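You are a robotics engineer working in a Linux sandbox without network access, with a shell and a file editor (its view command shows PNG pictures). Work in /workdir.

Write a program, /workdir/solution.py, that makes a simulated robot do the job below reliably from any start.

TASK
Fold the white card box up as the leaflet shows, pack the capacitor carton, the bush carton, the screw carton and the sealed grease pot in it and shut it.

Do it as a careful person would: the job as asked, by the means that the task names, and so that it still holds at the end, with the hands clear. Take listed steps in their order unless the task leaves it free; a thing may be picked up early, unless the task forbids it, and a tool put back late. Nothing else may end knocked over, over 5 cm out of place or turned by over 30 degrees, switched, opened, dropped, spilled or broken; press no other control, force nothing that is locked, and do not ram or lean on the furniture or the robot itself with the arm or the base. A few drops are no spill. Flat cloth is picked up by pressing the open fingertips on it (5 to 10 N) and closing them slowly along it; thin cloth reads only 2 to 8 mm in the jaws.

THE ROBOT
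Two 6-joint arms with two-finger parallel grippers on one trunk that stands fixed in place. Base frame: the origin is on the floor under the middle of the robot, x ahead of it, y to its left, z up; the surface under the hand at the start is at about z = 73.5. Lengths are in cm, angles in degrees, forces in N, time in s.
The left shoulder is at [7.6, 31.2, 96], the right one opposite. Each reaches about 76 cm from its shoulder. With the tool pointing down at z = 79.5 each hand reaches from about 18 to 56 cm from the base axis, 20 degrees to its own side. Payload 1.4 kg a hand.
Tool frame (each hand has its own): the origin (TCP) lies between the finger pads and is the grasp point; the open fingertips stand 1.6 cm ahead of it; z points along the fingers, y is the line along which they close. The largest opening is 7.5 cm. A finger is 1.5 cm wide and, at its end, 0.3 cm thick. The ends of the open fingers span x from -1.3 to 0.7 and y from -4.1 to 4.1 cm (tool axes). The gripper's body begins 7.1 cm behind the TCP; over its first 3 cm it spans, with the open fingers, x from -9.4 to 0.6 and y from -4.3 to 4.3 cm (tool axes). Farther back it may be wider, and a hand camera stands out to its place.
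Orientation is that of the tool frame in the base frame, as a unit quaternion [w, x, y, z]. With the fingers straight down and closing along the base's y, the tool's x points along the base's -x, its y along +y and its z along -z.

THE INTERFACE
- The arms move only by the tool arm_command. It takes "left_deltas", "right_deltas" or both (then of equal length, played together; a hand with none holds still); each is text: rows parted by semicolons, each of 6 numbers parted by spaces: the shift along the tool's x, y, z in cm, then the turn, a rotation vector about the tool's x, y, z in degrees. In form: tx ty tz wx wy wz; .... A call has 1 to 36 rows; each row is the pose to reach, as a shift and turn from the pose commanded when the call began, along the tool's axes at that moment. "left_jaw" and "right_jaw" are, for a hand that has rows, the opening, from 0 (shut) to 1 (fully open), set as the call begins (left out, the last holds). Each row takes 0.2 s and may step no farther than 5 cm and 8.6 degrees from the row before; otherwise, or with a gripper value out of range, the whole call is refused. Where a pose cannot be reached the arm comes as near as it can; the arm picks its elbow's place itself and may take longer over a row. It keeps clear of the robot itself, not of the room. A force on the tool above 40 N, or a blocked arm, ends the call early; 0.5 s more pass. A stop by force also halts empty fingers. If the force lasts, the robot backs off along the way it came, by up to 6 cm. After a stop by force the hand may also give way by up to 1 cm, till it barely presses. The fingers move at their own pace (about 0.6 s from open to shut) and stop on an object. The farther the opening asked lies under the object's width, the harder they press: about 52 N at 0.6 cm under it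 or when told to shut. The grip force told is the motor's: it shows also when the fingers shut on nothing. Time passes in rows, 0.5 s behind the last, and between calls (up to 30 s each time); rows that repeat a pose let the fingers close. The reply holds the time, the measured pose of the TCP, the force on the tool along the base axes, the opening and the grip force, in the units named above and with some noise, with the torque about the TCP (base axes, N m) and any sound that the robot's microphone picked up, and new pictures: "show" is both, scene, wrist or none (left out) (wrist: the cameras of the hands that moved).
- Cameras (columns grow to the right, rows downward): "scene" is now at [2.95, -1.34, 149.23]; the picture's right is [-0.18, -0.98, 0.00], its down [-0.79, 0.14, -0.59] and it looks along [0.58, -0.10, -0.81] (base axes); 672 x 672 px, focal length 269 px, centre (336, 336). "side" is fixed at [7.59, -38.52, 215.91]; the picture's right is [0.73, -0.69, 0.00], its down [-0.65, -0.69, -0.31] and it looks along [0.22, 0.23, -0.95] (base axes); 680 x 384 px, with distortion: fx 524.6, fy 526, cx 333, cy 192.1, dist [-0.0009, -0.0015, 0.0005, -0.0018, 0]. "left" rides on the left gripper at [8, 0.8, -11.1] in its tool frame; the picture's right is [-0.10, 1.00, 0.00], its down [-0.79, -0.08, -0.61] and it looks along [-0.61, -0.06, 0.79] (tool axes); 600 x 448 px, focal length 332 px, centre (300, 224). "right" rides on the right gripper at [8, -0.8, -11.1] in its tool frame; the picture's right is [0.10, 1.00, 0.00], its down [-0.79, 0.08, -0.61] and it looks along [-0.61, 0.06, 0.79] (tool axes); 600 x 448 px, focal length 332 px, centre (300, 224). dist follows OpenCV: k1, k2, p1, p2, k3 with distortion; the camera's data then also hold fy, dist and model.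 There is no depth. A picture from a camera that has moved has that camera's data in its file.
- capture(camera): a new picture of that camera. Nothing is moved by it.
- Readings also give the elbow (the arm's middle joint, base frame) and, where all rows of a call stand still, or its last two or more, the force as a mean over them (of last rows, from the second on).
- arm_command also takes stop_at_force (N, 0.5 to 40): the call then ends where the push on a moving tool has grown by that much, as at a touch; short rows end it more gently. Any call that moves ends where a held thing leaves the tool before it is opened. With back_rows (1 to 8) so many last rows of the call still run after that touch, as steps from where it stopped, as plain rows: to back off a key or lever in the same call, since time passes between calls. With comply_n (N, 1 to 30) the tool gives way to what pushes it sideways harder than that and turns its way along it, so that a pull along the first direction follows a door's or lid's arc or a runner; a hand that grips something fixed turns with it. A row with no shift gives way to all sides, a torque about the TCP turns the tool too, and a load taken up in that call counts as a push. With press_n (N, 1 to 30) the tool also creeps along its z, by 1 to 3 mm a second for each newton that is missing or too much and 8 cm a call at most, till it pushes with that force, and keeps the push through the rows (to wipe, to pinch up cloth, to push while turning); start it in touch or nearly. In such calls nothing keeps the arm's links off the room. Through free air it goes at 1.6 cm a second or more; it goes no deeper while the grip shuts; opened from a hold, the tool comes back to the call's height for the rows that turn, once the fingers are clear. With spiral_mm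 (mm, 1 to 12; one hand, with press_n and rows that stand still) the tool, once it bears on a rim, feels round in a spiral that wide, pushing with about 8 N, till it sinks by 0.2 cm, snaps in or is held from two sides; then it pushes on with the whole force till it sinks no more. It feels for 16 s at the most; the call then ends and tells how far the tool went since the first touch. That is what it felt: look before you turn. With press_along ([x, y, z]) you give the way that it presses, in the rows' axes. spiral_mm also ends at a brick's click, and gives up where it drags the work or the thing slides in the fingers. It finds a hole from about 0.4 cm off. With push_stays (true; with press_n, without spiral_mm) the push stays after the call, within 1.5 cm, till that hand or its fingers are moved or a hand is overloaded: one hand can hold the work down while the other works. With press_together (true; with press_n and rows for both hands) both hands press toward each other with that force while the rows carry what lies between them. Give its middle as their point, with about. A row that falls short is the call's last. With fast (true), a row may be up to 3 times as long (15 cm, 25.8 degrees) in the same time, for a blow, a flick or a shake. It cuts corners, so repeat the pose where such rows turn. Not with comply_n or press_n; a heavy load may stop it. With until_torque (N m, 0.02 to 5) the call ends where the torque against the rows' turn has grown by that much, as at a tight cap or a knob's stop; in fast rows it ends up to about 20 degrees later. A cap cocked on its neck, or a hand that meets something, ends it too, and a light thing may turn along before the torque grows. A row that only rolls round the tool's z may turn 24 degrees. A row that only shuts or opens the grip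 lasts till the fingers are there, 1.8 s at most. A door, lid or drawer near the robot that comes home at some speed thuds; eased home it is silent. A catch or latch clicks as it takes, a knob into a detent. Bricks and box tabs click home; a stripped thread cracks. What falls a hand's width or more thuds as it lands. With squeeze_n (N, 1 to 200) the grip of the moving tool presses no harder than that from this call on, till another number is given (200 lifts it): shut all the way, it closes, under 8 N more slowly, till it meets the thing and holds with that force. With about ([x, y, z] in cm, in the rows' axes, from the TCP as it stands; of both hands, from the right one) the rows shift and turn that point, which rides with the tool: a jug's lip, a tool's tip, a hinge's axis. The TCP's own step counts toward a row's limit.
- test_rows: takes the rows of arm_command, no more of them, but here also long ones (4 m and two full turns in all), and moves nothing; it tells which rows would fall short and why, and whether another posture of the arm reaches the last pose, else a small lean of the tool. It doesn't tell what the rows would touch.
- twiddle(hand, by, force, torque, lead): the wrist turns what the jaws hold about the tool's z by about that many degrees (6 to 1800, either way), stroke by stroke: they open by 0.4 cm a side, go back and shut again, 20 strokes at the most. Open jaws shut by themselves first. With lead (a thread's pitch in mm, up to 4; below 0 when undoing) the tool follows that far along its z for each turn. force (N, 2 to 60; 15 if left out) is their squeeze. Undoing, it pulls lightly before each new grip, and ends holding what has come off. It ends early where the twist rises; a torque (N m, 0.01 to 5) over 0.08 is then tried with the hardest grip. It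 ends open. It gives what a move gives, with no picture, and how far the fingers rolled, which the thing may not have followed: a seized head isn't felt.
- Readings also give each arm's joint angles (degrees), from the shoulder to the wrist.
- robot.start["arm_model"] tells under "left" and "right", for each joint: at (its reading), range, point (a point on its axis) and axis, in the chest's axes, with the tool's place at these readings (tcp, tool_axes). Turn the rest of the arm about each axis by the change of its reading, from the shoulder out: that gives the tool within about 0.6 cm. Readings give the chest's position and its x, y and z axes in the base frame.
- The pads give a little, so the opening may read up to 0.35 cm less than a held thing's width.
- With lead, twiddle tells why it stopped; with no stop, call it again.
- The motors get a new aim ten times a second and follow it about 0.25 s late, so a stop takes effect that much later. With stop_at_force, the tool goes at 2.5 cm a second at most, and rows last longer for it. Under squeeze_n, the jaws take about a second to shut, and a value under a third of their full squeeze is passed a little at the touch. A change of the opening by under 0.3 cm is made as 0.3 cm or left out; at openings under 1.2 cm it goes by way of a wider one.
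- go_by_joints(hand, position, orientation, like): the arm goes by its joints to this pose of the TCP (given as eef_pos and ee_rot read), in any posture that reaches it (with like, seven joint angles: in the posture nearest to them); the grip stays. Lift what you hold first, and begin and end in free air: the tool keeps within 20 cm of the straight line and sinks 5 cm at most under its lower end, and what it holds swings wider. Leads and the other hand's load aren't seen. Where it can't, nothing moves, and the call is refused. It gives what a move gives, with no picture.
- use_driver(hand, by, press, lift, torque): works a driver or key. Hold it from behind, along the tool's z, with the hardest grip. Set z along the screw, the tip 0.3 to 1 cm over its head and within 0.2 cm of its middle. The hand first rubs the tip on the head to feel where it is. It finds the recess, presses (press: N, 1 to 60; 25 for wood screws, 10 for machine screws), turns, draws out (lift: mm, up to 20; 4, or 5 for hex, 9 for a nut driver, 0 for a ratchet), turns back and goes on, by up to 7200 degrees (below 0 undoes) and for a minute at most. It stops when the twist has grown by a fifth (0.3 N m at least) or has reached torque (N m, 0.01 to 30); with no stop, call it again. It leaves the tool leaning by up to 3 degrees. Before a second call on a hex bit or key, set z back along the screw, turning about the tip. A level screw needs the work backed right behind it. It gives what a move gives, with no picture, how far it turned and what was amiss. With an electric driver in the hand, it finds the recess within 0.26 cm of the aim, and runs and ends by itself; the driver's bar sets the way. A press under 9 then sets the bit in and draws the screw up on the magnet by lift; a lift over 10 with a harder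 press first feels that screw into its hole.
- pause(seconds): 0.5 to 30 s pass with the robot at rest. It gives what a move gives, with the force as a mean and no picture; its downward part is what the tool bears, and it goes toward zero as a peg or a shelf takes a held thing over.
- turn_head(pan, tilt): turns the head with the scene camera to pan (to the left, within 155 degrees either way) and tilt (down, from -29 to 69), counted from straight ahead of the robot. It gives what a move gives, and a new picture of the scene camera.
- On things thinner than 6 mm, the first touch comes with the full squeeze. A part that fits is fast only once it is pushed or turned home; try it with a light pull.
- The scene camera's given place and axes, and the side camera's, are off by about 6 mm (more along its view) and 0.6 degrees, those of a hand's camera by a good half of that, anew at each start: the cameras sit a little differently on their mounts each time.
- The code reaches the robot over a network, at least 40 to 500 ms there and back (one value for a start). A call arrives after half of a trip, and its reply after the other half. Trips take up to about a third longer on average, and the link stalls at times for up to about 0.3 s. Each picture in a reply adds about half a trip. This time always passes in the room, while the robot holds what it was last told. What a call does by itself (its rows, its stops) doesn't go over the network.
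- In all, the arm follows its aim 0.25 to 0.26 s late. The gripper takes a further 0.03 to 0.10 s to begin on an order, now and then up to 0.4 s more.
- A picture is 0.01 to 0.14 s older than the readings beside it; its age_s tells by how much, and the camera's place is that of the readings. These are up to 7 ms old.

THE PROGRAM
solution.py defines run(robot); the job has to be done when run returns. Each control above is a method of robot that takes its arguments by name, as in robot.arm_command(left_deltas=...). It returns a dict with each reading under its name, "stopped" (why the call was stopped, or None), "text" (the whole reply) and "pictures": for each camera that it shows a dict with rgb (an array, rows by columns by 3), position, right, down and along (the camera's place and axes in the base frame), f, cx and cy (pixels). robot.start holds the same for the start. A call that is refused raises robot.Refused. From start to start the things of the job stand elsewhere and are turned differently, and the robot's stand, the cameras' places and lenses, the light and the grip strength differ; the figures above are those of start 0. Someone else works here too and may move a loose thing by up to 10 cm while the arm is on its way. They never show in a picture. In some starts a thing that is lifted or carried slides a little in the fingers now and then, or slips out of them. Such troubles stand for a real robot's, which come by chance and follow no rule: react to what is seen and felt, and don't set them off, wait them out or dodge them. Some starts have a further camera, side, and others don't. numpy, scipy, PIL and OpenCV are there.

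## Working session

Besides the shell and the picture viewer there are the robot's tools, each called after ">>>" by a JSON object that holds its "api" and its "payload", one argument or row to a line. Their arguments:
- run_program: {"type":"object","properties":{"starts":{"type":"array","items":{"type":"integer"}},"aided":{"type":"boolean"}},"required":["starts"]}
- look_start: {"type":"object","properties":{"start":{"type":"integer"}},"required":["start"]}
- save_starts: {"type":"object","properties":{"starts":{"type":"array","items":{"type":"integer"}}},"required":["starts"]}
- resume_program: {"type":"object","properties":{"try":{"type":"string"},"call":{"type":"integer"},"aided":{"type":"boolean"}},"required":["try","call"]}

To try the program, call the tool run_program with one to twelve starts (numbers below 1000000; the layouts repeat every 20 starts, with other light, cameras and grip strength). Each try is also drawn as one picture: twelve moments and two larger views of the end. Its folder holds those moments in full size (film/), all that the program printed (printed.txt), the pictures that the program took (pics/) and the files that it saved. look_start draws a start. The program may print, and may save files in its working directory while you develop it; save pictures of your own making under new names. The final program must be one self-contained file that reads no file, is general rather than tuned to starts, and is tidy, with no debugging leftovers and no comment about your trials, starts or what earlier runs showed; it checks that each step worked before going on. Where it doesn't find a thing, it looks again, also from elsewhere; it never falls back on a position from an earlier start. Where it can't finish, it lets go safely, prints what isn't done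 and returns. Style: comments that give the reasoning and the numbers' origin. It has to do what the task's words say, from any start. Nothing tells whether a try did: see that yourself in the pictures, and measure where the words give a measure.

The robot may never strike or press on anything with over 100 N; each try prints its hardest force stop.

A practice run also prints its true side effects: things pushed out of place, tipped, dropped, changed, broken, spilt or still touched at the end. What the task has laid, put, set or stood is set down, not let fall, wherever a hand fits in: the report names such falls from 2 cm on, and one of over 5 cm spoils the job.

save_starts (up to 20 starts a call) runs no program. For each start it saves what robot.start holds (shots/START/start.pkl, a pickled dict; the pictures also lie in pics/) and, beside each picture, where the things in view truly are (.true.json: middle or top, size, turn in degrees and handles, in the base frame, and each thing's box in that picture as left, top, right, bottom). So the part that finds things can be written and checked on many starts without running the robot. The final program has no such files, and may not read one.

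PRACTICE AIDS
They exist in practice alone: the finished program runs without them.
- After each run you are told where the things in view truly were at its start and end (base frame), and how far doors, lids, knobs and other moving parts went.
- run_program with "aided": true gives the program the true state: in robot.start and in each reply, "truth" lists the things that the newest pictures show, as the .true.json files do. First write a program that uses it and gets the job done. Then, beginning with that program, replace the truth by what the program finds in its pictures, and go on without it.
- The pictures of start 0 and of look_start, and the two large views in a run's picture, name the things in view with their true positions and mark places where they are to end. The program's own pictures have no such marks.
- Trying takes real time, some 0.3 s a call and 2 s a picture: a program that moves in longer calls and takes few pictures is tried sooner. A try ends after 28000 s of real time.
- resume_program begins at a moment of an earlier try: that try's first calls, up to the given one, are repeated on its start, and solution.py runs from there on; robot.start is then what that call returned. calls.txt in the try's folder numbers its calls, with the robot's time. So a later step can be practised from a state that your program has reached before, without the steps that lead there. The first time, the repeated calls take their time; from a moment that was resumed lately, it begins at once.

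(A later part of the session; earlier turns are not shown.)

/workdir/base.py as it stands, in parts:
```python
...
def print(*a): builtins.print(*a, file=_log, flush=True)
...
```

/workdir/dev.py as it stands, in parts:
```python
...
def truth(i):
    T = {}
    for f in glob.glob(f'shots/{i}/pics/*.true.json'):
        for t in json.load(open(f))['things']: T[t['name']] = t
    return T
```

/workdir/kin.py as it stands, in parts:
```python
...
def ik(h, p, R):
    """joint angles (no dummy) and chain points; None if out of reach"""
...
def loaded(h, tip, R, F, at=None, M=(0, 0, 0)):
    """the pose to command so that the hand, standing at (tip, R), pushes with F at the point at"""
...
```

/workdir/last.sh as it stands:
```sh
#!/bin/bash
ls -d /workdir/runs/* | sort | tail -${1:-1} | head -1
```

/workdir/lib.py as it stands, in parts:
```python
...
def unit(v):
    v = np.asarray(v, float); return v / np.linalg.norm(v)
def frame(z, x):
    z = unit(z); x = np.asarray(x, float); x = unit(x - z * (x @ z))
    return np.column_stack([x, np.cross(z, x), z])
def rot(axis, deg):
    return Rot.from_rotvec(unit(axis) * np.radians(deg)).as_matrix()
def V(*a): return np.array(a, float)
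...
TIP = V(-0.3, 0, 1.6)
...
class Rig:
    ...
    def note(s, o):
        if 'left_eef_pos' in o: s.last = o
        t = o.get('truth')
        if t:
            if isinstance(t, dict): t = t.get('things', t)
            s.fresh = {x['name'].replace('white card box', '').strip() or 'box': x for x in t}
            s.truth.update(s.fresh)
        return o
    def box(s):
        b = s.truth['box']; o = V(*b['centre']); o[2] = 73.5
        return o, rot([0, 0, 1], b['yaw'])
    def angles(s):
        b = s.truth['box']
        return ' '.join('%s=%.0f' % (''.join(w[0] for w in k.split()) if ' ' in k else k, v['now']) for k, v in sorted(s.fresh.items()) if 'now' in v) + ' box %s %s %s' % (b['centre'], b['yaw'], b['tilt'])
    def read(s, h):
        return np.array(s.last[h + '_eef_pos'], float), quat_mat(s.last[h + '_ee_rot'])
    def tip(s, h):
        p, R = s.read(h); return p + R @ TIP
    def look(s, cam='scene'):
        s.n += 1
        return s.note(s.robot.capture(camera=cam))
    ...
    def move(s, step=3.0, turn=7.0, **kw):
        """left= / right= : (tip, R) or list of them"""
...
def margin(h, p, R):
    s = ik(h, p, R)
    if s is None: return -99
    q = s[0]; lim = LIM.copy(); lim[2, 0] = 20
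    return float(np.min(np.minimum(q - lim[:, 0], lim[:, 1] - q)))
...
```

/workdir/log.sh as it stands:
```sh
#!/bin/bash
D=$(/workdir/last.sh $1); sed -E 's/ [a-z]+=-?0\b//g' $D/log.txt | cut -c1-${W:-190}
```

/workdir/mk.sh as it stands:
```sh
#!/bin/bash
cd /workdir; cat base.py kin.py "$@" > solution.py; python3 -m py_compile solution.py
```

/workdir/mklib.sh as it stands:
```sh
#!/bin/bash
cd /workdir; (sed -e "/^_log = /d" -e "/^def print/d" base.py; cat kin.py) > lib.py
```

View /workdir/runs/019_start8/film.png

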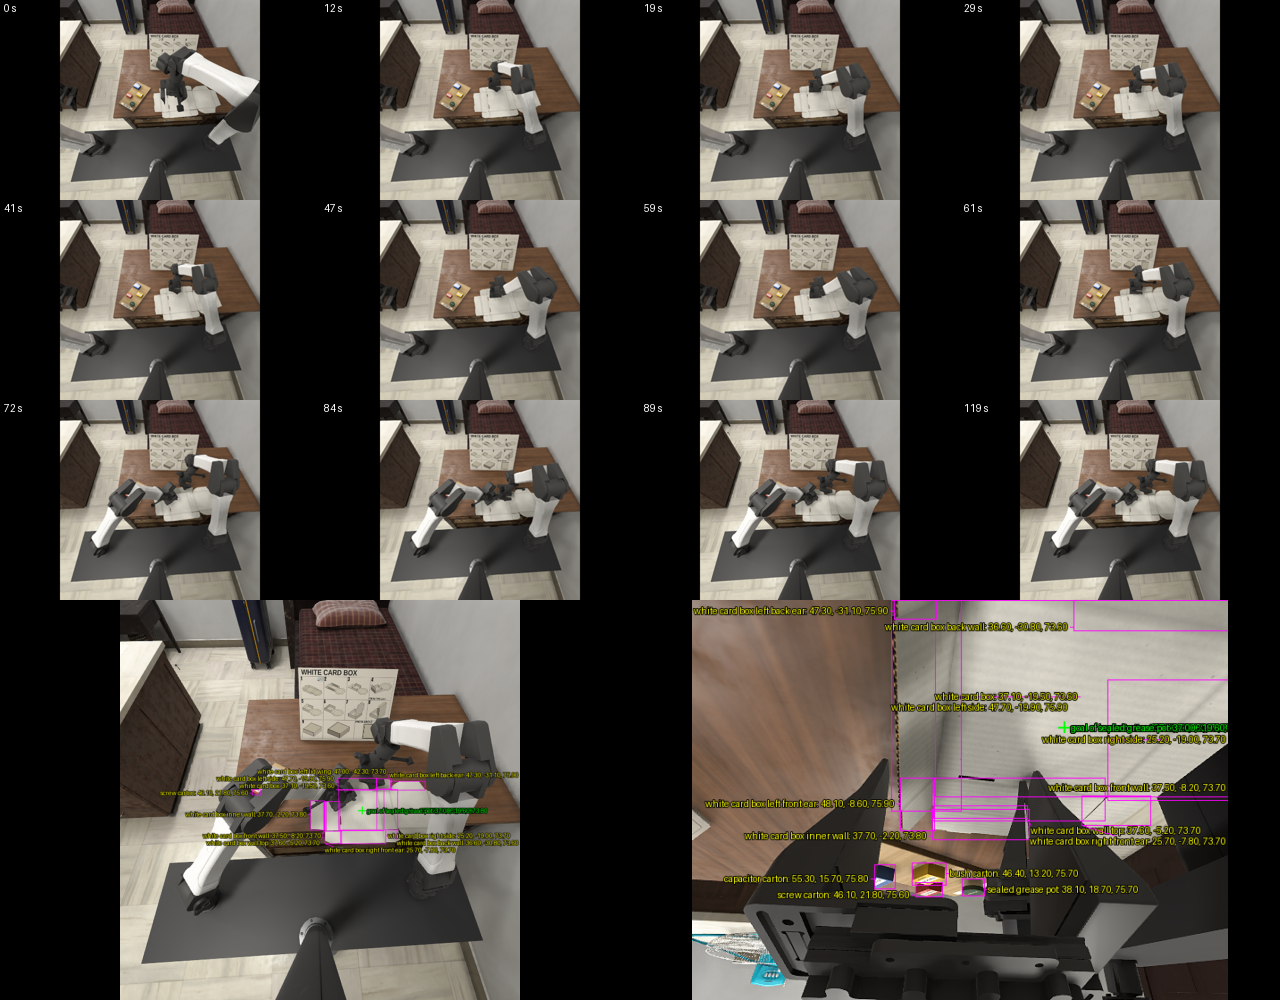

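```bash
cd /workdir; cat > exp/e11.py <<'EOF'
Z = V(0, 0, 1)
def run(robot):
    r = Rig(robot); r.look('right'); r.look('scene'); o, B = r.box(); X, Y, _ = B.T
    W = lambda *a: o + B @ V(*a)
    print(r.angles())
    C = W(-9.15, 5, .14); out = -X; e = np.cross(out, Z)
    R = frame(-Z - .45 * Y, Y); sg = -np.sign(R[:, 1] @ out)
    RL = frame(-Z + .3 * Y - .3 * X, -X + Y * .3)
    def pose(P, F=V(0, 0, 0)): return loaded('right', P + sg * R[:, 1] * 3.75, R, F, P)
    def say(t):
        d = r.tip('right') - sg * r.read('right')[1][:, 1] * 3.75 - C
        print(r.n, t, 'out %.2f z %.2f' % (d @ out, d[2]), B.T @ V(*r.last['right_ft_force']), B.T @ V(*r.last['left_ft_force']), r.angles())
    r.move(right=pose(C + 5 * out + 9 * Z), right_jaw=1)
    r.move(left=(W(0, -20, 15), RL), left_jaw=0)
    r.move(left=(W(2, -6, 2), RL)); r.move(left=loaded('left', W(2, -6, .3), RL, -22 * Z - 3 * X), step=.5); r.say('left')
    r.move(right=pose(C + 5 * out + 2.3 * Z)); say('down')
    for th in (60, 75, 90, 105, 120, 135, 150, 165, 175):
        d = rot(e, th) @ out; t = rot(e, th + 90) @ out
        P = C + 5.35 * d - 1.0 * Z if th <= 90 else C + 4.4 * d - .14 * t
        r.move(right=pose(P, 8 * t), step=.5, show='wrist'); say(th)
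    r.move(right=pose(P + 8 * Z + 5 * out), step=1, show='both'); say('free')
    r.note(robot.pause(seconds=30)); r.look('right'); say('later')
EOF
./mk.sh exp/e11.py
```

```text
(no output)
```

>>> {"api": "resume_program", "payload": {
  "try": "018_start8",
  "call": 39,
  "aided": true
}}

```text
start 8: the program ran to its end; ended at 115 s after 19 calls; force stops 0; side effects: none; picture: runs/020_start8/film.png
truly, at the start (base frame, cm): white card box middle [40.6, -18.4, 73.6], turned -178.0 degrees; capacitor carton middle [55.3, 15.7, 75.8], turned -123.0 degrees; white card box inside top [40.6, -18.6, 73.8], turned -178.0 degrees; bush carton middle [46.4, 13.2, 75.7], turned -123.0 degrees; screw carton middle [46.1, 21.8, 75.6], turned -123.0 degrees; sealed grease pot middle [38.1, 18.7, 75.7], turned -123.0 degrees; white card box right front ear middle [28.4, -7.6, 73.6], turned to -0.0 degrees (shut 90.0, open 0.0); white card box right side middle [28.8, -18.9, 73.6], turned to -0.0 degrees (shut 90.0, open 0.0); white card box front wall middle [40.2, -7.1, 73.6], turned to -0.0 degrees (shut 90.0, open 0.0); white card box wall top middle [40.1, -4.1, 73.6], turned to -0.0 degrees (shut 90.0, open 0.0); white card box inner wall middle [40.0, -1.2, 73.6], turned to -0.0 degrees (shut 90.0, open 0.0); white card box right back ear middle [29.2, -30.1, 73.6], turned to 0.0 degrees (shut 90.0, open 0.0); white card box back wall middle [41.0, -29.8, 73.6], turned to -0.0 degrees (shut 90.0, open 0.0); white card box left front ear middle [52.0, -6.8, 73.6], turned to -0.0 degrees (shut 90.0, open 0.0); white card box left side middle [52.4, -18.0, 73.6], turned to 0.0 degrees (shut 90.0, open 0.0); white card box right lid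 wing middle [30.6, -41.3, 73.6], turned to 0.0 degrees (shut 90.0, open 0.0)
truly, at the end (base frame, cm): white card box middle [28.3, -19.5, 73.7], turned -177.0 degrees; capacitor carton middle [55.3, 15.7, 75.8], turned -123.0 degrees; white card box inside top [28.3, -19.7, 73.8], turned -177.0 degrees; bush carton middle [46.4, 13.2, 75.7], turned -123.0 degrees; screw carton middle [46.1, 21.8, 75.6], turned -123.0 degrees; sealed grease pot middle [38.1, 18.7, 75.7], turned -123.0 degrees; white card box left back ear middle [39.9, -30.1, 75.6], turned to 0.0 degrees (shut 90.0, open 0.0); white card box left side middle [39.2, -18.8, 75.6], turned to 47.8 degrees (shut 90.0, open 0.0); white card box back wall middle [29.0, -30.8, 73.7], turned to -0.0 degrees (shut 90.0, open 0.0); white card box left lid wing middle [40.4, -41.3, 73.7], turned to 0.0 degrees (shut 90.0, open 0.0); white card box left front ear middle [38.5, -7.6, 75.6], turned to 0.0 degrees (shut 90.0, open 0.0); spares board middle [47.1, 16.9, 74.1], turned -123.0 degrees; white card box lid middle [29.6, -41.6, 73.6], turned to 0.0 degrees (shut 90.0, open 0.0); white card box front wall middle [27.6, -8.2, 73.7], turned to 0.0 degrees (shut 90.0, open 0.0); white card box wall top middle [27.4, -5.2, 73.7], turned to -0.0 degrees (shut 90.0, open 0.0); white card box inner wall middle [27.2, -2.3, 73.7], turned to -0.0 degrees (shut 90.0, open 0.0)
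truly, parts that move: white card box right front ear turns from 90 (shut) to 0 (open) degrees: -0 at the start, -0 to -0 on the way, -0 at the end; white card box right side turns from 90 (shut) to 0 (open) degrees: -0 at the start, -0 to -0 on the way, 0 at the end; white card box front wall turns from 90 (shut) to 0 (open) degrees: -0 at the start, -0 to 0.1 on the way, 0 at the end; white card box wall top turns from 90 (shut) to 0 (open) degrees: -0 at the start, -0 to -0 on the way, -0 at the end; white card box inner wall turns from 90 (shut) to 0 (open) degrees: -0 at the start, -0 to -0 on the way, -0 at the end; white card box right back ear turns from 90 (shut) to 0 (open) degrees: 0 at the start, 0 to 0 on the way, 0 at the end; white card box back wall turns from 90 (shut) to 0 (open) degrees: -0 at the start, -0 to -0 on the way, -0 at the end; white card box left front ear turns from 90 (shut) to 0 (open) degrees: -0 at the start, -0 to -0 on the way, 0 at the end
```

```bash
cd /workdir; ./log.sh
```

```text
bw=-0 ls=48 box [38.4, -19.0, 73.7] -176.0 0
   ! 4 None ['left hand out of reach, approached as far as the arm can: row 17 (row 17: joint 6 at its end (1 is at the shoulder); short by 1.7 cm and 6.0 degrees)']
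   ! 5 None ['left hand out of reach, approached as far as the arm can: row 1 (row 1: joint 6 at its end (1 is at the shoulder); short by 2.8 cm and 5.0 degrees)']
   ! 6 None ['left hand out of reach, approached as far as the arm can: row 1 (row 1: joint 6 at its end (1 is at the shoulder); short by 0.5 cm and 1.0 degrees)']
6  l tip [  3.   -36.78  18.05] cmd [  3.   -36.78  18.05] F [-0.9   0.06  1.  ] dR 0.0 open 0.0
7 down out 5.11 z 2.23 [-0.35 -0.68  1.2 ] [-1.3  -0.01  0.5 ] ls=48 box [38.4, -19.0, 73.7] -176.0 0
8 60 out -0.06 z 3.16 [-2.81  1.4  -1.6 ] [ 1.49 -0.2   0.2 ] ls=48 box [34.6, -19.1, 73.7] -176.0 0
9 75 out -2.02 z 3.47 [-3.48  0.34 -0.1 ] [ 0.81 -1.26  0.1 ] ls=48 box [32.7, -19.2, 73.7] -176.0 0
10 90 out -3.72 z 3.36 [-3.8   0.07 -1.4 ] [ 1.3  -0.09 -0.7 ] ls=48 box [31.0, -19.2, 73.7] -176.0 0
11 105 out -5.03 z 3.24 [-3.73 -0.24 -1.7 ] [ 1.57 -0.51  0.5 ] ls=49 box [29.8, -19.3, 73.7] -176.0 0
12 120 out -5.96 z 2.80 [-6.45  0.95 -2.9 ] [ 0.26 -0.62  0.2 ] ls=48 box [28.9, -19.4, 73.6] -176.0 0
13 135 out -6.44 z 2.11 [-1.55  0.71 -0.7 ] [ 0.46 -0.63 -0.6 ] ls=48 box [28.5, -19.5, 73.6] -177.0 0
14 150 out -6.63 z 1.26 [-0.53 -0.36  1.1 ] [ 1.65 -0.72 -0.2 ] ls=48 box [28.3, -19.5, 73.7] -177.0 0
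15 165 out -6.26 z 0.39 [ 0.46 -0.63  1.1 ] [-1.84 -0.57  1.3 ] ls=48 box [28.3, -19.5, 73.7] -177.0 0
16 175 out -6.13 z 0.00 [ 4.77  0.77 11.6 ] [-1.33 -0.41  0.3 ] ls=48 box [28.3, -19.5, 73.7] -177.0 0
17 free out 0.59 z 8.46 [ 3.84  0.43 -1.1 ] [-1.    0.07  0.1 ] ls=48 box [28.3, -19.5, 73.7] -177.0 0
18 later out 0.66 z 8.49 [ 1.17 -0.48  0.6 ] [-0.07  0.41  0.7 ] ls=48 box [28.3, -19.5, 73.7] -177.0 0
```

```bash
cd /workdir; cat >> kin.py <<'EOF'
def easy(h, tip, z, roll=0):
    """tool axes with z as given and the last joint at about roll"""
    d = tip - V(6, -30 if h == 'right' else 30, 0); d[2] = 0
    return rot(z, roll) @ frame(z, -d)
EOF
python3 - <<'EOF'
s=open('exp/e11.py').read()
s=s.replace("RL = frame(-Z + .3 * Y - .3 * X, -X + Y * .3)","RL = easy('left', W(2, -6, 0), -Z + .35 * Y - .1 * X, 0)")
s=s.replace("r.move(left=loaded('left', W(2, -6, .3), RL, -22 * Z - 3 * X), step=.5)","r.move(left=(W(2, -6, 0), RL), step=.5); r.say('left'); r.move(left=loaded('left', W(2, -6, .3), RL, -25 * Z - 3 * X), step=.5)")
open('exp/e11.py','w').write(s)
EOF
./mk.sh exp/e11.py; ./mklib.sh; python3 -c "
exec(open('lib.py').read())
Z=V(0,0,1);B=rot(Z,-176);X,Y,_=B.T;P=V(38.4,-19,73.5)+B@V(2,-6,0)
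R=easy('left',P,-Z+.35*Y-.1*X);print(ik('left',P-R@TIP,R)[0])"
```

```text
[53.24 60.11 67.42 33.25 84.32 -0.09]
```

>>> {"api": "resume_program", "payload": {
  "try": "018_start8",
  "call": 39,
  "aided": true
}}

```text
start 8: the program ran to its end; ended at 119 s after 20 calls; force stops 0; side effects: kitbox is still touched; picture: runs/021_start8/film.png
truly, at the start (base frame, cm): white card box middle [40.6, -18.4, 73.6], turned -178.0 degrees; capacitor carton middle [55.3, 15.7, 75.8], turned -123.0 degrees; white card box inside top [40.6, -18.6, 73.8], turned -178.0 degrees; bush carton middle [46.4, 13.2, 75.7], turned -123.0 degrees; screw carton middle [46.1, 21.8, 75.6], turned -123.0 degrees; sealed grease pot middle [38.1, 18.7, 75.7], turned -123.0 degrees; white card box right front ear middle [28.4, -7.6, 73.6], turned to -0.0 degrees (shut 90.0, open 0.0); white card box right side middle [28.8, -18.9, 73.6], turned to -0.0 degrees (shut 90.0, open 0.0); white card box front wall middle [40.2, -7.1, 73.6], turned to -0.0 degrees (shut 90.0, open 0.0); white card box wall top middle [40.1, -4.1, 73.6], turned to -0.0 degrees (shut 90.0, open 0.0); white card box inner wall middle [40.0, -1.2, 73.6], turned to -0.0 degrees (shut 90.0, open 0.0); white card box right back ear middle [29.2, -30.1, 73.6], turned to 0.0 degrees (shut 90.0, open 0.0); white card box back wall middle [41.0, -29.8, 73.6], turned to -0.0 degrees (shut 90.0, open 0.0); white card box left front ear middle [52.0, -6.8, 73.6], turned to -0.0 degrees (shut 90.0, open 0.0); white card box left side middle [52.4, -18.0, 73.6], turned to 0.0 degrees (shut 90.0, open 0.0); white card box right lid wing middle [30.6, -41.3, 73.6], turned to 0.0 degrees (shut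 90.0, open 0.0)
truly, at the end (base frame, cm): white card box middle [38.3, -19.0, 73.6], turned -176.0 degrees; capacitor carton middle [55.3, 15.7, 75.8], turned -123.0 degrees; white card box inside top [38.4, -19.2, 73.8], turned -176.0 degrees; bush carton middle [46.4, 13.2, 75.7], turned -123.0 degrees; screw carton middle [46.1, 21.8, 75.6], turned -123.0 degrees; sealed grease pot middle [38.1, 18.7, 75.7], turned -123.0 degrees; white card box front wall middle [37.5, -7.7, 73.7], turned to 0.1 degrees (shut 90.0, open 0.0); white card box wall top middle [37.3, -4.8, 73.7], turned to -0.0 degrees (shut 90.0, open 0.0); white card box left side middle [47.6, -18.4, 76.3], turned to 87.6 degrees (shut 90.0, open 0.0); white card box left back ear middle [50.1, -28.9, 76.2], turned to -37.5 degrees (shut 90.0, open 0.0); white card box inner wall middle [37.1, -1.8, 73.7], turned to -0.0 degrees (shut 90.0, open 0.0); white card box back wall middle [39.2, -30.3, 73.6], turned to -0.0 degrees (shut 90.0, open 0.0); white card box right front ear middle [25.8, -8.7, 73.7], turned to 0.1 degrees (shut 90.0, open 0.0); white card box right side middle [26.6, -19.9, 73.7], turned to 0.0 degrees (shut 90.0, open 0.0); white card box left front ear middle [48.6, -7.6, 76.2], turned to -37.5 degrees (shut 90.0, open 0.0); white card box lid middle [39.9, -41.1, 73.6], turned to 0.0 degrees (shut 90.0, open 0.0)
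truly, parts that move: white card box right front ear turns from 90 (shut) to 0 (open) degrees: -0 at the start, -0 to 0.1 on the way, 0.1 at the end; white card box right side turns from 90 (shut) to 0 (open) degrees: -0 at the start, -0 to -0 on the way, 0 at the end; white card box front wall turns from 90 (shut) to 0 (open) degrees: -0 at the start, -0 to 0.1 on the way, 0.1 at the end; white card box wall top turns from 90 (shut) to 0 (open) degrees: -0 at the start, -0 to -0 on the way, -0 at the end; white card box inner wall turns from 90 (shut) to 0 (open) degrees: -0 at the start, -0 to -0 on the way, -0 at the end; white card box right back ear turns from 90 (shut) to 0 (open) degrees: 0 at the start, 0 to 0 on the way, 0 at the end; white card box back wall turns from 90 (shut) to 0 (open) degrees: -0 at the start, -0.2 to -0 on the way, -0 at the end; white card box left front ear turns from 90 (shut) to 0 (open) degrees: -0 at the start, -78.1 to -0 on the way, -37.5 at the end
```

```bash
cd /workdir; ./log.sh
```

```text
bw=-0 ls=48 box [38.4, -19.0, 73.7] -176.0 0
6  l tip [ 2.09 -6.07  0.95] cmd [ 2. -6.  0.] F [ 0.1  -2.81 14.2 ] dR 0.4 open 0.0
7  l tip [ 2.22 -6.79 -0.18] cmd [ 2.6  -9.22 -2.71] F [ 3.97 -3.39 33.  ] dR 5.3 open 0.0
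8 down out 5.00 z 2.22 [-0.03 -0.4   1.7 ] [ 4.   -2.99 32.6 ] ls=48 box [38.4, -19.0, 73.6] -176.0 0
9 60 out 1.16 z 3.33 [-4.55  0.82  0.4 ] [ 2.53 -2.58 33.2 ] ls=78 box [38.4, -19.0, 73.6] -176.0 0
10 75 out -0.01 z 3.45 [-9.44 -0.24 -3.7 ] [ 2.25 -2.16 33.8 ] ls=92 box [38.4, -19.0, 73.7] -176.0 0
11 90 out -1.28 z 3.69 [-9.16  0.84 -0.8 ] [ 3.44 -0.94 33.3 ] ls=111 box [38.3, -19.0, 73.6] -176.0 0
12 105 out -2.48 z 3.61 [-8.92  1.53 -2.4 ] [ 3.29 -1.73 32.3 ] ls=127 box [38.3, -19.0, 73.6] -176.0 0
13 120 out -3.15 z 3.27 [-8.2   0.27  1.2 ] [ 2.42 -1.17 33.4 ] lbe=-2 lfe=-2 ls=135 box [38.3, -19.0, 73.6] -176.0 0
14 135 out -3.46 z 2.92 [-5.88  0.51  7.8 ] [ 3.54 -1.05 33.3 ] lbe=-9 lfe=-9 ls=140 box [38.3, -19.0, 73.6] -176.0 0
15 150 out -3.81 z 2.39 [-1.63  1.02 16.4 ] [ 3.3  -1.53 33.2 ] lbe=-22 lfe=-22 ls=145 box [38.3, -19.0, 73.6] -176.0 0
16 165 out -3.94 z 1.62 [ 1.13  4.73 22.5 ] [ 2.78 -1.8  32.8 ] lbe=-47 lfe=-47 ls=153 box [38.3, -19.0, 73.6] -176.0 0
17 175 out -4.08 z 1.06 [ 2.04  4.77 25.1 ] [ 2.63 -1.09 32.1 ] lbe=-78 lfe=-78 ls=161 box [38.3, -19.0, 73.6] -176.0 0
   ! 18 None ['right hand out of reach, approached as far as the arm can: row 9 (row 9: the arm would meet the other arm; short by 0.3 cm and 0.0 degrees)']
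18 free out -0.86 z 6.40 [ 0.46 -0.63 -3.1 ] [ 3.1  -1.52 32.4 ] lbe=-38 lfe=-38 ls=88 box [38.3, -19.0, 73.6] -176.0 0
19 later out -0.84 z 6.50 [-0.14 -0.59 -0.9 ] [ 0.63 -1.05 33.8 ] lbe=-38 lfe=-38 ls=88 box [38.3, -19.0, 73.6] -176.0 0
```

```bash
cd /workdir
cat > tmp/reach2.py <<'EOF'
exec(open('lib.py').read())
Z=V(0,0,1)
def marg(h,t,R,F,at):
    m=margin(h,t-R@TIP,R)
    if m<0: return m
    t2,R2=loaded(h,t,R,F,at)
    W=t2-R2@(TIP+V(4.4,0,16.65))
    return min(m,margin(h,t2-R2@TIP,R2), (W[0]-19)*3)
def best(h,C,out,lean=36,psis=(0,-10,10,-20,20,-30,30)):
    e=np.cross(out,Z); res=(-99,0,0)
    for s in (1,-1):
        for psi in psis:
            R0=frame(-Z+np.tan(np.radians(psi))*e,s*e)
            m=99
            for l,a,g in ((0,.4,6),(lean,.4,5.5),(lean,5,5),(0,5,7.5)):
                R=rot(e,l)@R0; P=C-a*out
                m=min(m,marg(h,P+rot(e,l)@out*g/2,R,-25*Z,P))
            res=max(res,(m,s,psi))
    return res
CRE=(('near',(9.15,0),(1,0)),('far',(-9.15,0),(-1,0)),('nwing',(8.75,23),(1,0)),('fwing',(-8.75,23),(-1,0)),('flap',(0,30.3),(0,1)))
L=[(50.9,-21.1,151),(37.6,-16,172),(47.4,-18.6,-168),(35.9,-12.2,179),(32.1,-14.6,-179),(41.6,-18.5,-171),(46.7,-27.6,-171),(45.7,-11.3,-168),(40.6,-18.4,-178),(40.3,-24.7,-142),(36.9,-18.7,-173),(35.3,-17.5,-168),(25.9,-14.9,175),(33.8,-3.3,-161),(29.9,-13,179),(49.1,-8.8,-179),(44.9,-8.2,177),(33.2,-7.6,175),(48.2,-23.5,-142),(50,-22.2,-178)]
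if __name__=='__main__':
  for i,(x,y,yaw) in enumerate(L):
    B=rot(Z,yaw)
    print('%2d'%i,(x,y,yaw%360),' | '.join(n+' '+' '.join('%s%3.0f/%3d'%(h[0],b[0],b[2]) for h in (('left','right') if n in('near','far') else ('right',)) for b in [best(h,V(x,y,73.8)+B@V(*c,0),B@V(*out,0))]) for n,c,out in CRE))
EOF
python3 tmp/reach2.py
```

```text
 0 (50.9, -21.1, 151) near l-99/ 30 r 25/ 30 | far l-99/ 30 r 33/-30 | nwing r 15/ 20 | fwing r 36/  0 | flap r 49/-10
 1 (37.6, -16, 172) near l-24/-30 r 19/ 10 | far l-99/ 30 r 38/  0 | nwing r 18/-30 | fwing r 34/ 30 | flap r 52/  0
 2 (47.4, -18.6, 192) near l-45/-30 r -5/ 30 | far l-99/ 30 r-99/ 30 | nwing r  8/-30 | fwing r-99/ 30 | flap r 59/-30
 3 (35.9, -12.2, 179) near l 13/-30 r 15/  0 | far l 10/ 30 r 34/  0 | nwing r 17/-30 | fwing r 36/-20 | flap r 52/  0
 4 (32.1, -14.6, 181) near l  3/-20 r  5/-30 | far l 23/ 30 r 29/ 20 | nwing r  9/ 30 | fwing r 32/-30 | flap r 46/  0
 5 (41.6, -18.5, 189) near l-43/-20 r 13/ 30 | far l-99/ 30 r 33/-20 | nwing r 15/-30 | fwing r 41/ 30 | flap r 51/-20
 6 (46.7, -27.6, 189) near l-99/ 30 r  3/-30 | far l-99/ 30 r 19/ 20 | nwing r  4/-30 | fwing r  9/ 30 | flap r 47/-30
 7 (45.7, -11.3, 192) near l-38/-20 r  3/ 30 | far l-19/ 30 r-99/ 30 | nwing r  4/-30 | fwing r-99/ 30 | flap r 58/-20
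 8 (40.6, -18.4, 182) near l-36/-30 r 21/ 30 | far l-99/ 30 r 37/-10 | nwing r 22/-30 | fwing r 37/ 10 | flap r 55/-10
 9 (40.3, -24.7, 218) near l-48/-30 r 26/-20 | far l-61/ 20 r 37/ 10 | nwing r 34/-30 | fwing r 27/ 30 | flap r  4/-30
10 (36.9, -18.7, 187) near l  7/-30 r 23/ 30 | far l-26/ 30 r 36/-30 | nwing r 22/-30 | fwing r 38/ 10 | flap r 49/-10
11 (35.3, -17.5, 192) near l  9/-30 r 22/ 30 | far l 14/ 30 r 37/-30 | nwing r 23/-20 | fwing r 38/ 10 | flap r 48/-10
12 (25.9, -14.9, 175) near l-14/-30 r -8/ 30 | far l  7/ 30 r 20/ 30 | nwing r -5/-20 | fwing r  9/ 30 | flap r 45/ 20
13 (33.8, -3.3, 199) near l 13/  0 r 16/ 30 | far l 30/ 10 r 32/-30 | nwing r 17/-30 | fwing r 36/ 30 | flap r 53/-10
14 (29.9, -13, 179) near l -4/-20 r -0/-30 | far l 17/ 30 r 24/ 20 | nwing r -0/-30 | fwing r 24/-30 | flap r 50/ 10
15 (49.1, -8.8, 181) near l-99/ 30 r  7/ 30 | far l-99/ 30 r-99/ 30 | nwing r -9/-30 | fwing r-99/ 30 | flap r 54/-30
16 (44.9, -8.2, 177) near l-15/-30 r 17/ 30 | far l-99/ 30 r 28/-30 | nwing r  6/ 10 | fwing r 32/  0 | flap r 51/-10
17 (33.2, -7.6, 175) near l  6/-30 r  9/-10 | far l 27/ 30 r 28/  0 | nwing r  8/-30 | fwing r 32/ 30 | flap r 46/  0
18 (48.2, -23.5, 218) near l-55/-30 r 17/-30 | far l-55/ 30 r 36/ 30 | nwing r-26/-30 | fwing r-99/ 30 | flap r-99/ 30
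19 (50, -22.2, 182) near l-99/ 30 r -6/ 30 | far l-99/ 30 r-99/ 30 | nwing r  1/-30 | fwing r-99/ 30 | flap r 60/-30
```

```bash
cd /workdir; cat >> kin.py <<'EOF'
def rolled(h, tip, z, roll):
    """tool axes with z as given and the last joint at roll"""
    R = easy(h, tip, z)
    for _ in range(4):
        s = ik(h, tip - R @ TIP, R)
        if s is None: break
        R = rot(z, (roll - s[0][5]) * (1 if h == 'right' else -1)) @ R
    return R
def transit(r, h, tip, R, height=14, **kw):
    """up, across with the last joint kept within its range, and down"""
    p0, R0 = r.cmd[h]; t0 = p0 + R0 @ TIP; top = 73.5 + height
    a, b = V(*t0[:2], max(t0[2], top)), V(*tip[:2], max(tip[2], top))
    q0, q1 = ik(h, p0, R0)[0][5], ik(h, tip - R @ TIP, R)[0][5]
    way = [(a, R0)]
    for f in np.linspace(0, 1, 7)[1:-1]:
        t = a + (b - a) * f
        way.append((t, rolled(h, t, unit(R0[:, 2] * (1 - f) + R[:, 2] * f), q0 + (q1 - q0) * f)))
    return r.move(**{h: way + [(b, R), (tip, R)]}, **kw)
def marg(h, t, R, F=None, at=None):
    m = margin(h, t - R @ TIP, R)
    if m < 0: return m
    if F is not None: t, R = loaded(h, t, R, F, at)
    return min(m, margin(h, t - R @ TIP, R), ((t - R @ (TIP + V(4.4, 0, 16.65)))[0] - 19) * 3)
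EOF
cat > exp/fold.py <<'EOF'
Z = V(0, 0, 1)
CREASES = {'far': ((-9.15, 0), (-1, 0), 5.35, 'left side'), 'near': ((9.15, 0), (1, 0), 5.35, 'right side'),
           'fwing': ((-8.75, 23), (-1, 0), 4.5, 'left lid wing'), 'nwing': ((8.75, 23), (1, 0), 4.5, 'right lid wing'),
           'flap': ((0, 30.35), (0, 1), 4.45, 'lid flap'), 'inner': ((0, -13.97), (0, -1), 5.86, 'inner wall')}
def overfold(r, h, name, goal, LEAN=38):
    c, out0, L, tname = CREASES[name]
    def locate():
        o, B = r.box(); out = B @ V(*out0, 0)
        return o + B @ V(*c, .4), out, np.cross(out, Z)
    C, out, e = locate()
    def score(s, psi):
        R0 = frame(-Z + np.tan(np.radians(psi)) * e, s * e); m = 25
        for l, a, g in ((0, .4, 6), (LEAN, .4, 5.5), (LEAN, 5, 5), (0, 5, 7.5)):
            R = rot(e, l) @ R0; P = C - a * out
            m = min(m, marg(h, P + rot(e, l) @ out * g / 2, R, -28 * Z, P))
        return m - abs(psi - 5 * s) * .4
    _, s, psi = max((score(s, psi), s, psi) for s in (1, -1) for psi in range(-30, 31, 5))
    print(name, 'side', s, 'psi', psi, 'score %.0f' % _)
    def pose(P, th, gap, F=0):
        R = rot(e, th) @ frame(-Z + np.tan(np.radians(psi)) * e, s * e)
        return loaded(h, P + rot(e, th) @ out * gap / 2, R, -F * Z, P)
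    def across():
        y = r.read(h)[1][:, 1]; return y * np.sign(y @ out)
    inner = lambda: r.tip(h) - across() * gap() / 2
    gap = lambda: r.last[h + '_opening']
    F = lambda: V(*r.last[h + '_ft_force'])
    cop = lambda: (V(*r.last[h + '_wrist_torque']) @ e) / max(F()[2], 3) * 100
    def say(t=''):
        d = inner() - locate()[0]
        print(r.n, t, 'in %.2f %.2f' % (-d @ out, d[2]), 'th %.1f' % np.degrees(np.arcsin(across()[2])), 'F %.0f %.0f' % (F() @ out, F()[2]), 'cop %.1f' % cop(), 'g', gap(), r.last[h + '_gripper_force'], r.angles())
    mv = lambda w, **k: r.move(**{h: w}, **{a.replace('jaw', h + '_jaw'): b for a, b in k.items()})
    th = 0; th0 = 0
    for k in range(6):
        C, out, e = locate()
        a = min(6.9 - L * np.cos(np.radians(th0)), L + .5)
        P = C - a * out; g = 7.5
        if k == 0: transit(r, h, *pose(P + 2 * Z, 0, g), **{h + '_jaw': 1}, squeeze_n=200)
        else: mv([pose(P + 2 * Z, th + 8, g)])
        mv(pose(P, th, g, 8), step=.5)
        mv([pose(P, th, g, 30)] * 2, step=.5); say('down a=%.1f' % a)
        if k == 0:
            for i in range(10):
                if cop() > -g * .3: break
                th -= 1; mv(pose(P, th, g, 30))
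            say('level %d' % th)
        g = a + L * np.cos(np.radians(th0))
        mv([pose(P, th, g, 30)] * 5, jaw=0, squeeze_n=15); say('shut')
        if k == 0: th += 1.5
        for d in (LEAN / 3, LEAN * 2 / 3, LEAN, LEAN):
            mv([pose(P, th + d, gap(), 32)] * 2, turn=4, show='wrist'); say('lean %d' % d)
            if gap() < 3.3: break
        if gap() < 3.3:
            mv([pose(P, th + 25, 1.8, 30)] * 3, jaw=1.8 / 7.5, squeeze_n=25, show='wrist'); say('over'); d = 25
            mv([pose(P, th + 15, 1.5, 30)] * 3, jaw=1.5 / 7.5, show='wrist'); say('flat'); d = 15
        mv([pose(P, th + d, gap(), 10)]); mv([pose(P + .5 * Z, th + d, 7.5, 0)] * 2 + [pose(P + 3 * Z, th + d / 2, 7.5, 0)], jaw=1, show='wrist'); say('free')
        th0 = r.truth[tname]['now']
        if th0 > goal: break
    mv(pose(P + 10 * Z, th + d / 2, 7.5, 0))
EOF
cat > exp/e12.py <<'EOF'
def run(robot):
    r = Rig(robot)
    overfold(r, 'right', 'far', 80)
    overfold(r, 'right', 'near', 80)
EOF
./mk.sh exp/fold.py exp/e12.py; python3 -c "
from dev import *
print(list(truth(8)))"
```

```text
['white card box', 'capacitor carton', 'white card box inside', 'bush carton', 'screw carton', 'sealed grease pot', 'white card box right front ear', 'white card box right side', 'white card box front wall', 'white card box wall top', 'white card box inner wall', 'white card box right back ear', 'white card box back wall', 'white card box left front ear', 'white card box left side', 'white card box right lid wing']
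```

>>> {"api": "run_program", "payload": {
  "starts": [8],
  "aided": true
}}

```text
start 8: the program ran to its end; ended at 211 s after 134 calls; force stops 17, the hardest at 59 N; side effects: none; picture: runs/022_start8/film.png
truly, at the start (base frame, cm): white card box middle [40.6, -18.4, 73.6], turned -178.0 degrees; capacitor carton middle [55.3, 15.7, 75.8], turned -123.0 degrees; white card box inside top [40.6, -18.6, 73.8], turned -178.0 degrees; bush carton middle [46.4, 13.2, 75.7], turned -123.0 degrees; screw carton middle [46.1, 21.8, 75.6], turned -123.0 degrees; sealed grease pot middle [38.1, 18.7, 75.7], turned -123.0 degrees; white card box right front ear middle [28.4, -7.6, 73.6], turned to -0.0 degrees (shut 90.0, open 0.0); white card box right side middle [28.8, -18.9, 73.6], turned to -0.0 degrees (shut 90.0, open 0.0); white card box front wall middle [40.2, -7.1, 73.6], turned to -0.0 degrees (shut 90.0, open 0.0); white card box wall top middle [40.1, -4.1, 73.6], turned to -0.0 degrees (shut 90.0, open 0.0); white card box inner wall middle [40.0, -1.2, 73.6], turned to -0.0 degrees (shut 90.0, open 0.0); white card box right back ear middle [29.2, -30.1, 73.6], turned to 0.0 degrees (shut 90.0, open 0.0); white card box back wall middle [41.0, -29.8, 73.6], turned to -0.0 degrees (shut 90.0, open 0.0); white card box left front ear middle [52.0, -6.8, 73.6], turned to -0.0 degrees (shut 90.0, open 0.0); white card box left side middle [52.4, -18.0, 73.6], turned to 0.0 degrees (shut 90.0, open 0.0); white card box right lid wing middle [30.6, -41.3, 73.6], turned to 0.0 degrees (shut 90.0, open 0.0)
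truly, at the end (base frame, cm): white card box middle [44.9, -18.4, 73.7], turned 175.0 degrees; capacitor carton middle [55.3, 15.7, 75.8], turned -123.0 degrees; white card box inside top [44.9, -18.6, 73.8], turned 175.0 degrees; bush carton middle [46.4, 13.2, 75.7], turned -123.0 degrees; screw carton middle [46.1, 21.8, 75.6], turned -123.0 degrees; sealed grease pot middle [38.1, 18.7, 75.7], turned -123.0 degrees; white card box right side middle [33.5, -17.5, 75.0], turned to 31.2 degrees (shut 90.0, open 0.0); white card box right back ear middle [32.6, -28.7, 75.0], turned to 0.1 degrees (shut 90.0, open 0.0); white card box right front ear middle [34.5, -6.2, 75.0], turned to 0.0 degrees (shut 90.0, open 0.0); white card box back wall middle [43.9, -29.7, 73.6], turned to -0.0 degrees (shut 90.0, open 0.0); white card box front wall middle [45.9, -7.1, 73.7], turned to 0.0 degrees (shut 90.0, open 0.0); white card box wall top middle [46.1, -4.2, 73.7], turned to -0.0 degrees (shut 90.0, open 0.0); white card box inner wall middle [46.4, -1.2, 73.7], turned to 0.0 degrees (shut 90.0, open 0.0); white card box right lid wing middle [32.3, -39.9, 73.7], turned to 0.3 degrees (shut 90.0, open 0.0); white card box left side middle [56.7, -19.4, 73.7], turned to 0.0 degrees (shut 90.0, open 0.0); white card box lid middle [43.0, -40.5, 73.6], turned to 0.0 degrees (shut 90.0, open 0.0)
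truly, parts that move: white card box right front ear turns from 90 (shut) to 0 (open) degrees: -0 at the start, -0 to -0 on the way, 0 at the end; white card box right side turns from 90 (shut) to 0 (open) degrees: -0 at the start, -0 to 67.5 on the way, 31.2 at the end; white card box front wall turns from 90 (shut) to 0 (open) degrees: -0 at the start, -0 to 0.3 on the way, 0 at the end; white card box wall top turns from 90 (shut) to 0 (open) degrees: -0 at the start, -0 to -0 on the way, -0 at the end; white card box inner wall turns from 90 (shut) to 0 (open) degrees: -0 at the start, -0 to -0 on the way, 0 at the end; white card box right back ear turns from 90 (shut) to 0 (open) degrees: 0 at the start, 0 to 0.1 on the way, 0.1 at the end; white card box back wall turns from 90 (shut) to 0 (open) degrees: -0 at the start, -0 to -0 on the way, -0 at the end; white card box left front ear turns from 90 (shut) to 0 (open) degrees: -0 at the start, -0 to -0 on the way, 0 at the end
```

```bash
cd /workdir; ./log.sh | sed 's/ box.\([0-9.]*\).*/ \1/'
```

```text
far side 1 psi 5 score 25
3 down a=1.6 in 1.82 -0.65 th -0.6 F -0 29 cop -3.5 g 7.5 0.0 
7 level -4 in 1.73 -0.67 th -3.7 F -7 31 cop 3.2 g 7.41 0.1 
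8 shut in 1.73 -0.67 th -3.4 F 5 31 cop -3.5 g 6.85 15.6 
9 lean 12 in 1.86 -0.74 th 8.5 F 1 29 cop -2.4 g 4.76 0.1 
10 lean 25 in 1.94 -0.70 th 19.9 F -2 27 cop 0.0 g 1.09 0.0 
11 over in 2.12 -0.68 th 23.3 F 3 25 cop -0.3 g 1.7 0.0 
12 flat in 2.08 -0.77 th 13.2 F -2 26 cop 0.3 g 1.34 0.1 
14 free in 1.39 2.96 th 4.9 F -8 0 cop 2.4 g 7.5 0.1 
17 down a=1.6 in 1.81 -0.70 th -2.9 F 2 30 cop -3.5 g 7.5 0.0 
18 shut in 1.74 -0.57 th -2.7 F 2 30 cop -3.3 g 6.92 14.8 
19 lean 12 in 1.91 -0.82 th 7.1 F -3 30 cop -1.9 g 4.73 0.1 
20 lean 25 in 2.21 -0.93 th 19.7 F -2 26 cop -0.8 g 2.23 0.2 
21 over in 2.28 -1.04 th 21.3 F 1 26 cop -0.4 g 1.72 0.1 
22 flat in 2.10 -0.80 th 12.0 F -2 26 cop 0.3 g 1.34 0.1 
24 free in 1.29 2.98 th 4.9 F -8 1 cop 2.1 g 7.5 0.0 
27 down a=1.6 in 1.71 -0.66 th -2.8 F 4 31 cop -3.6 g 7.5 0.1 
28 shut in 1.71 -0.72 th -3.0 F 1 30 cop -2.9 g 6.85 14.1 
29 lean 12 in 1.76 -0.73 th 6.5 F -1 29 cop -1.6 g 3.23 0.1 
30 over in 2.11 -0.73 th 22.6 F 1 24 cop -0.2 g 1.94 0.0 
31 flat in 2.15 -0.87 th 12.2 F -1 25 cop 0.1 g 1.48 0.2 
33 free in 1.22 3.09 th 5.3 F -7 0 cop 1.3 g 7.5 0.0 
36 down a=1.6 in 1.79 -0.73 th -3.1 F -1 30 cop -3.6 g 7.5 0.1 
37 shut in 1.80 -0.68 th -2.9 F 5 31 cop -3.6 g 6.94 12.8 ls=1 
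38 lean 12 in 1.92 -0.84 th 6.6 F -2 30 cop -2.1 g 3.77 0.2 
39 lean 25 in 2.16 -0.96 th 19.3 F -3 26 cop 0.3 g 0.88 0.1 
40 over in 2.24 -0.80 th 22.1 F 2 24 cop -0.2 g 1.72 0.0 
41 flat in 2.21 -0.87 th 12.3 F -2 26 cop 0.3 g 1.38 0.1 
43 free in 1.45 2.90 th 5.1 F -8 1 cop 3.3 g 7.45 0.1 
46 down a=1.6 in 1.69 -0.68 th -2.8 F 4 30 cop -3.7 g 7.45 0.1 
47 shut in 1.66 -0.64 th -2.9 F 3 30 cop -3.6 g 6.78 13.6 
48 lean 12 in 1.77 -0.84 th 7.6 F -2 27 cop -2.0 g 4.11 0.0 
49 lean 25 in 1.95 -0.85 th 19.0 F -4 26 cop 0.6 g 0.0 0.0 
50 over in 2.01 -0.81 th 22.4 F 3 25 cop -0.1 g 1.7 0.1 
51 flat in 2.01 -0.87 th 12.2 F -2 26 cop 0.1 g 1.34 0.0 
53 free in 1.43 2.95 th 5.3 F -6 0 cop 0.6 g 7.5 0.2 
56 down a=1.6 in 1.77 -0.67 th -3.0 F 0 30 cop -3.4 g 7.5 0.0 
57 shut in 1.77 -0.65 th -3.0 F -1 30 cop -3.1 g 6.85 13.4 
58 lean 12 in 1.78 -0.78 th 5.9 F -4 30 cop -0.9 g 2.7 0.0 
59 over in 2.07 -0.67 th 22.1 F 2 24 cop -0.2 g 1.72 0.0 
60 flat in 1.98 -0.66 th 12.6 F -2 25 cop 0.2 g 1.36 0.1 
62 free in 1.39 2.91 th 5.1 F -8 2 cop 3.3 g 7.46 0.0 
near side 1 psi 5 score 12
66 down a=1.6 in -0.05 -0.74 th 3.1 F 1 22 cop -4.7 g 7.46 0.1 
76 level -10 in -0.13 -0.97 th -6.4 F -0 19 cop -5.4 g 7.5 1.3 
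77 shut in -0.10 -0.90 th -7.3 F -0 17 cop -4.9 g 6.05 10.8 
78 lean 12 in 0.11 -0.65 th 7.2 F 1 25 cop -4.0 g 5.97 14.2 rs=18 
79 lean 25 in 0.48 -0.36 th 19.1 F 1 28 cop -3.5 g 5.8 12.7 rs=33 
80 lean 38 in -0.20 -0.09 th 31.9 F -0 22 cop -2.0 g 4.86 13.0 rs=43 
81 lean 38 in -0.20 -0.11 th 32.8 F 5 24 cop -2.1 g 4.86 12.8 rs=44 
83 free in 0.82 2.97 th 10.7 F -3 -2 cop -0.0 g 7.5 0.0 rs=20 
86 down a=1.9 in -0.23 -1.03 th -4.5 F 4 26 cop -4.9 g 7.5 0.1 rs=20 
87 shut in -0.24 -0.97 th -5.6 F 0 22 cop -4.3 g 5.42 14.6 rs=20 
88 lean 12 in 0.13 -0.60 th 7.8 F 0 25 cop -3.2 g 5.25 13.4 rs=37 
89 lean 25 in 0.33 -0.39 th 20.2 F -0 30 cop -2.6 g 5.02 9.9 rs=52 
90 lean 38 in -0.08 -0.15 th 32.9 F 4 24 cop -2.0 g 4.4 12.0 rs=63 
91 lean 38 in -0.06 -0.17 th 33.2 F 5 24 cop -2.1 g 4.4 12.8 rs=64 
   ! 93 stopped in row 2 (right hand): the force on the tool passed its limit at 40 N (the readings are from after the stop); the commanded pose is now the measured one ['stopped in row 2 (r
93 free in -0.38 0.17 th 34.7 F -4 2 cop -4.5 g 7.16 0.0 rs=34 
   ! 95 stopped in row 7 (right hand): the force on the tool passed its limit at 51 N (the readings are from after the stop); the commanded pose is now the measured one ['stopped in row 7 (r
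96 down a=2.5 in -1.87 -0.63 th -6.0 F -3 36 cop 1.2 g 4.9 0.1 rs=29 
   ! 97 stopped in row 2 (right hand): the force on the tool passed its limit at 42 N (the readings are from after the stop); the commanded pose is now the measured one ['stopped in row 2 (r
97 shut in -1.02 -0.22 th -6.7 F 2 23 cop 1.2 g 4.22 0.0 rs=20 
   ! 98 stopped in row 4 (right hand): the force on the tool passed its limit at 46 N (the readings are from after the stop); the commanded pose is now the measured one ['stopped in row 4 (r
98 lean 12 in -1.14 -0.22 th 2.6 F -0 19 cop -3.0 g 4.27 2.4 rs=17 
   ! 99 stopped in row 5 (right hand): the force on the tool passed its limit at 42 N (the readings are from after the stop); the commanded pose is now the measured one ['stopped in row 5 (r
99 lean 25 in -1.22 0.17 th 20.0 F -3 9 cop -2.7 g 4.27 1.5 rs=25 
100 lean 38 in -0.77 0.25 th 35.4 F 8 26 cop -1.5 g 4.23 0.2 rs=39 
101 lean 38 in -0.77 0.25 th 35.3 F 8 25 cop -0.8 g 4.23 0.0 rs=39 
103 free in 1.15 2.45 th 8.6 F -5 -2 cop 0.7 g 7.5 0.1 rs=32 
   ! 105 stopped in row 8 (right hand): the force on the tool passed its limit at 45 N (the readings are from after the stop); the commanded pose is now the measured one ['stopped in row 8 (
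106 down a=2.4 in -0.24 -1.12 th -3.9 F 5 35 cop -4.8 g 7.5 0.1 rs=32 
   ! 107 stopped in row 3 (right hand): the force on the tool passed its limit at 40 N (the readings are from after the stop); the commanded pose is now the measured one ['stopped in row 3 (
107 shut in 0.57 -0.54 th -5.8 F 5 22 cop -4.4 g 6.83 0.0 rs=32 
   ! 108 stopped in row 4 (right hand): the force on the tool passed its limit at 44 N (the readings are from after the stop); the commanded pose is now the measured one ['stopped in row 4 (
108 lean 12 in 0.48 -0.46 th 3.5 F 0 19 cop -4.4 g 6.83 0.1 rs=32 
109 lean 25 in 0.02 -0.78 th 20.5 F 1 38 cop -3.8 g 6.75 0.1 rs=32 
   ! 110 stopped in row 2 (right hand): the force on the tool passed its limit at 42 N (the readings are from after the stop); the commanded pose is now the measured one ['stopped in row 2 (
110 lean 38 in -0.26 -0.16 th 23.2 F -4 13 cop -3.7 g 6.82 0.0 rs=32 
111 lean 38 in 0.07 -0.26 th 34.4 F 3 31 cop -2.6 g 6.7 0.2 rs=32 
113 free in 1.78 2.30 th 9.1 F -4 -1 cop 0.4 g 7.48 0.1 rs=32 
   ! 115 stopped in row 8 (right hand): the force on the tool passed its limit at 58 N (the readings are from after the stop); the commanded pose is now the measured one ['stopped in row 8 (
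   ! 116 stopped in row 12 (right hand): the force on the tool passed its limit at 45 N (the readings are from after the stop); the commanded pose is now the measured one ['stopped in row 12
116 down a=2.3 in 1.70 0.17 th -6.5 F 0 21 cop 3.1 g 7.45 0.1 rs=31 
   ! 117 stopped in row 3 (right hand): the force on the tool passed its limit at 58 N (the readings are from after the stop); the commanded pose is now the measured one ['stopped in row 3 (
117 shut in 0.66 -0.16 th -4.9 F 1 24 cop 2.6 g 6.39 0.2 rs=31 
   ! 118 stopped in row 5 (right hand): the force on the tool passed its limit at 47 N (the readings are from after the stop); the commanded pose is now the measured one ['stopped in row 5 (
118 lean 12 in 0.50 -0.43 th 6.1 F 1 21 cop -2.7 g 6.36 0.1 rs=31 
119 lean 25 in 0.16 -0.78 th 20.9 F 0 35 cop -3.5 g 6.26 0.1 rs=31 
120 lean 38 in 0.26 -0.65 th 33.2 F -0 33 cop -3.0 g 6.21 0.1 rs=31 
121 lean 38 in 0.28 -0.64 th 33.4 F -2 33 cop -3.1 g 6.21 0.1 rs=31 
123 free in 1.72 2.37 th 11.3 F -4 -2 cop 0.8 g 7.5 0.0 rs=31 
   ! 125 stopped in row 8 (right hand): the force on the tool passed its limit at 54 N (the readings are from after the stop); the commanded pose is now the measured one ['stopped in row 8 (
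   ! 126 stopped in row 11 (right hand): the force on the tool passed its limit at 47 N (the readings are from after the stop); the commanded pose is now the measured one ['stopped in row 11
126 down a=2.3 in -0.27 -0.53 th -3.7 F 4 20 cop -4.1 g 7.46 0.1 rs=31 
   ! 127 stopped in row 3 (right hand): the force on the tool passed its limit at 59 N (the readings are from after the stop); the commanded pose is now the measured one ['stopped in row 3 (
127 shut in -0.21 -0.51 th -3.7 F 3 22 cop -2.0 g 6.92 4.5 rs=31 
   ! 128 stopped in row 5 (right hand): the force on the tool passed its limit at 46 N (the readings are from after the stop); the commanded pose is now the measured one ['stopped in row 5 (
128 lean 12 in -0.27 -0.43 th 5.5 F -1 19 cop -3.9 g 6.82 0.1 rs=31 
129 lean 25 in -0.69 -0.76 th 22.7 F 2 35 cop -3.6 g 6.72 0.1 rs=31 
130 lean 38 in -0.38 -0.38 th 35.1 F -1 32 cop -2.9 g 6.66 0.1 rs=31 
131 lean 38 in -0.37 -0.41 th 35.3 F -1 32 cop -2.7 g 6.66 0.2 rs=31 
133 free in 1.44 2.35 th 11.5 F -3 -2 cop 1.7 g 7.46 0.1 rs=31 
```

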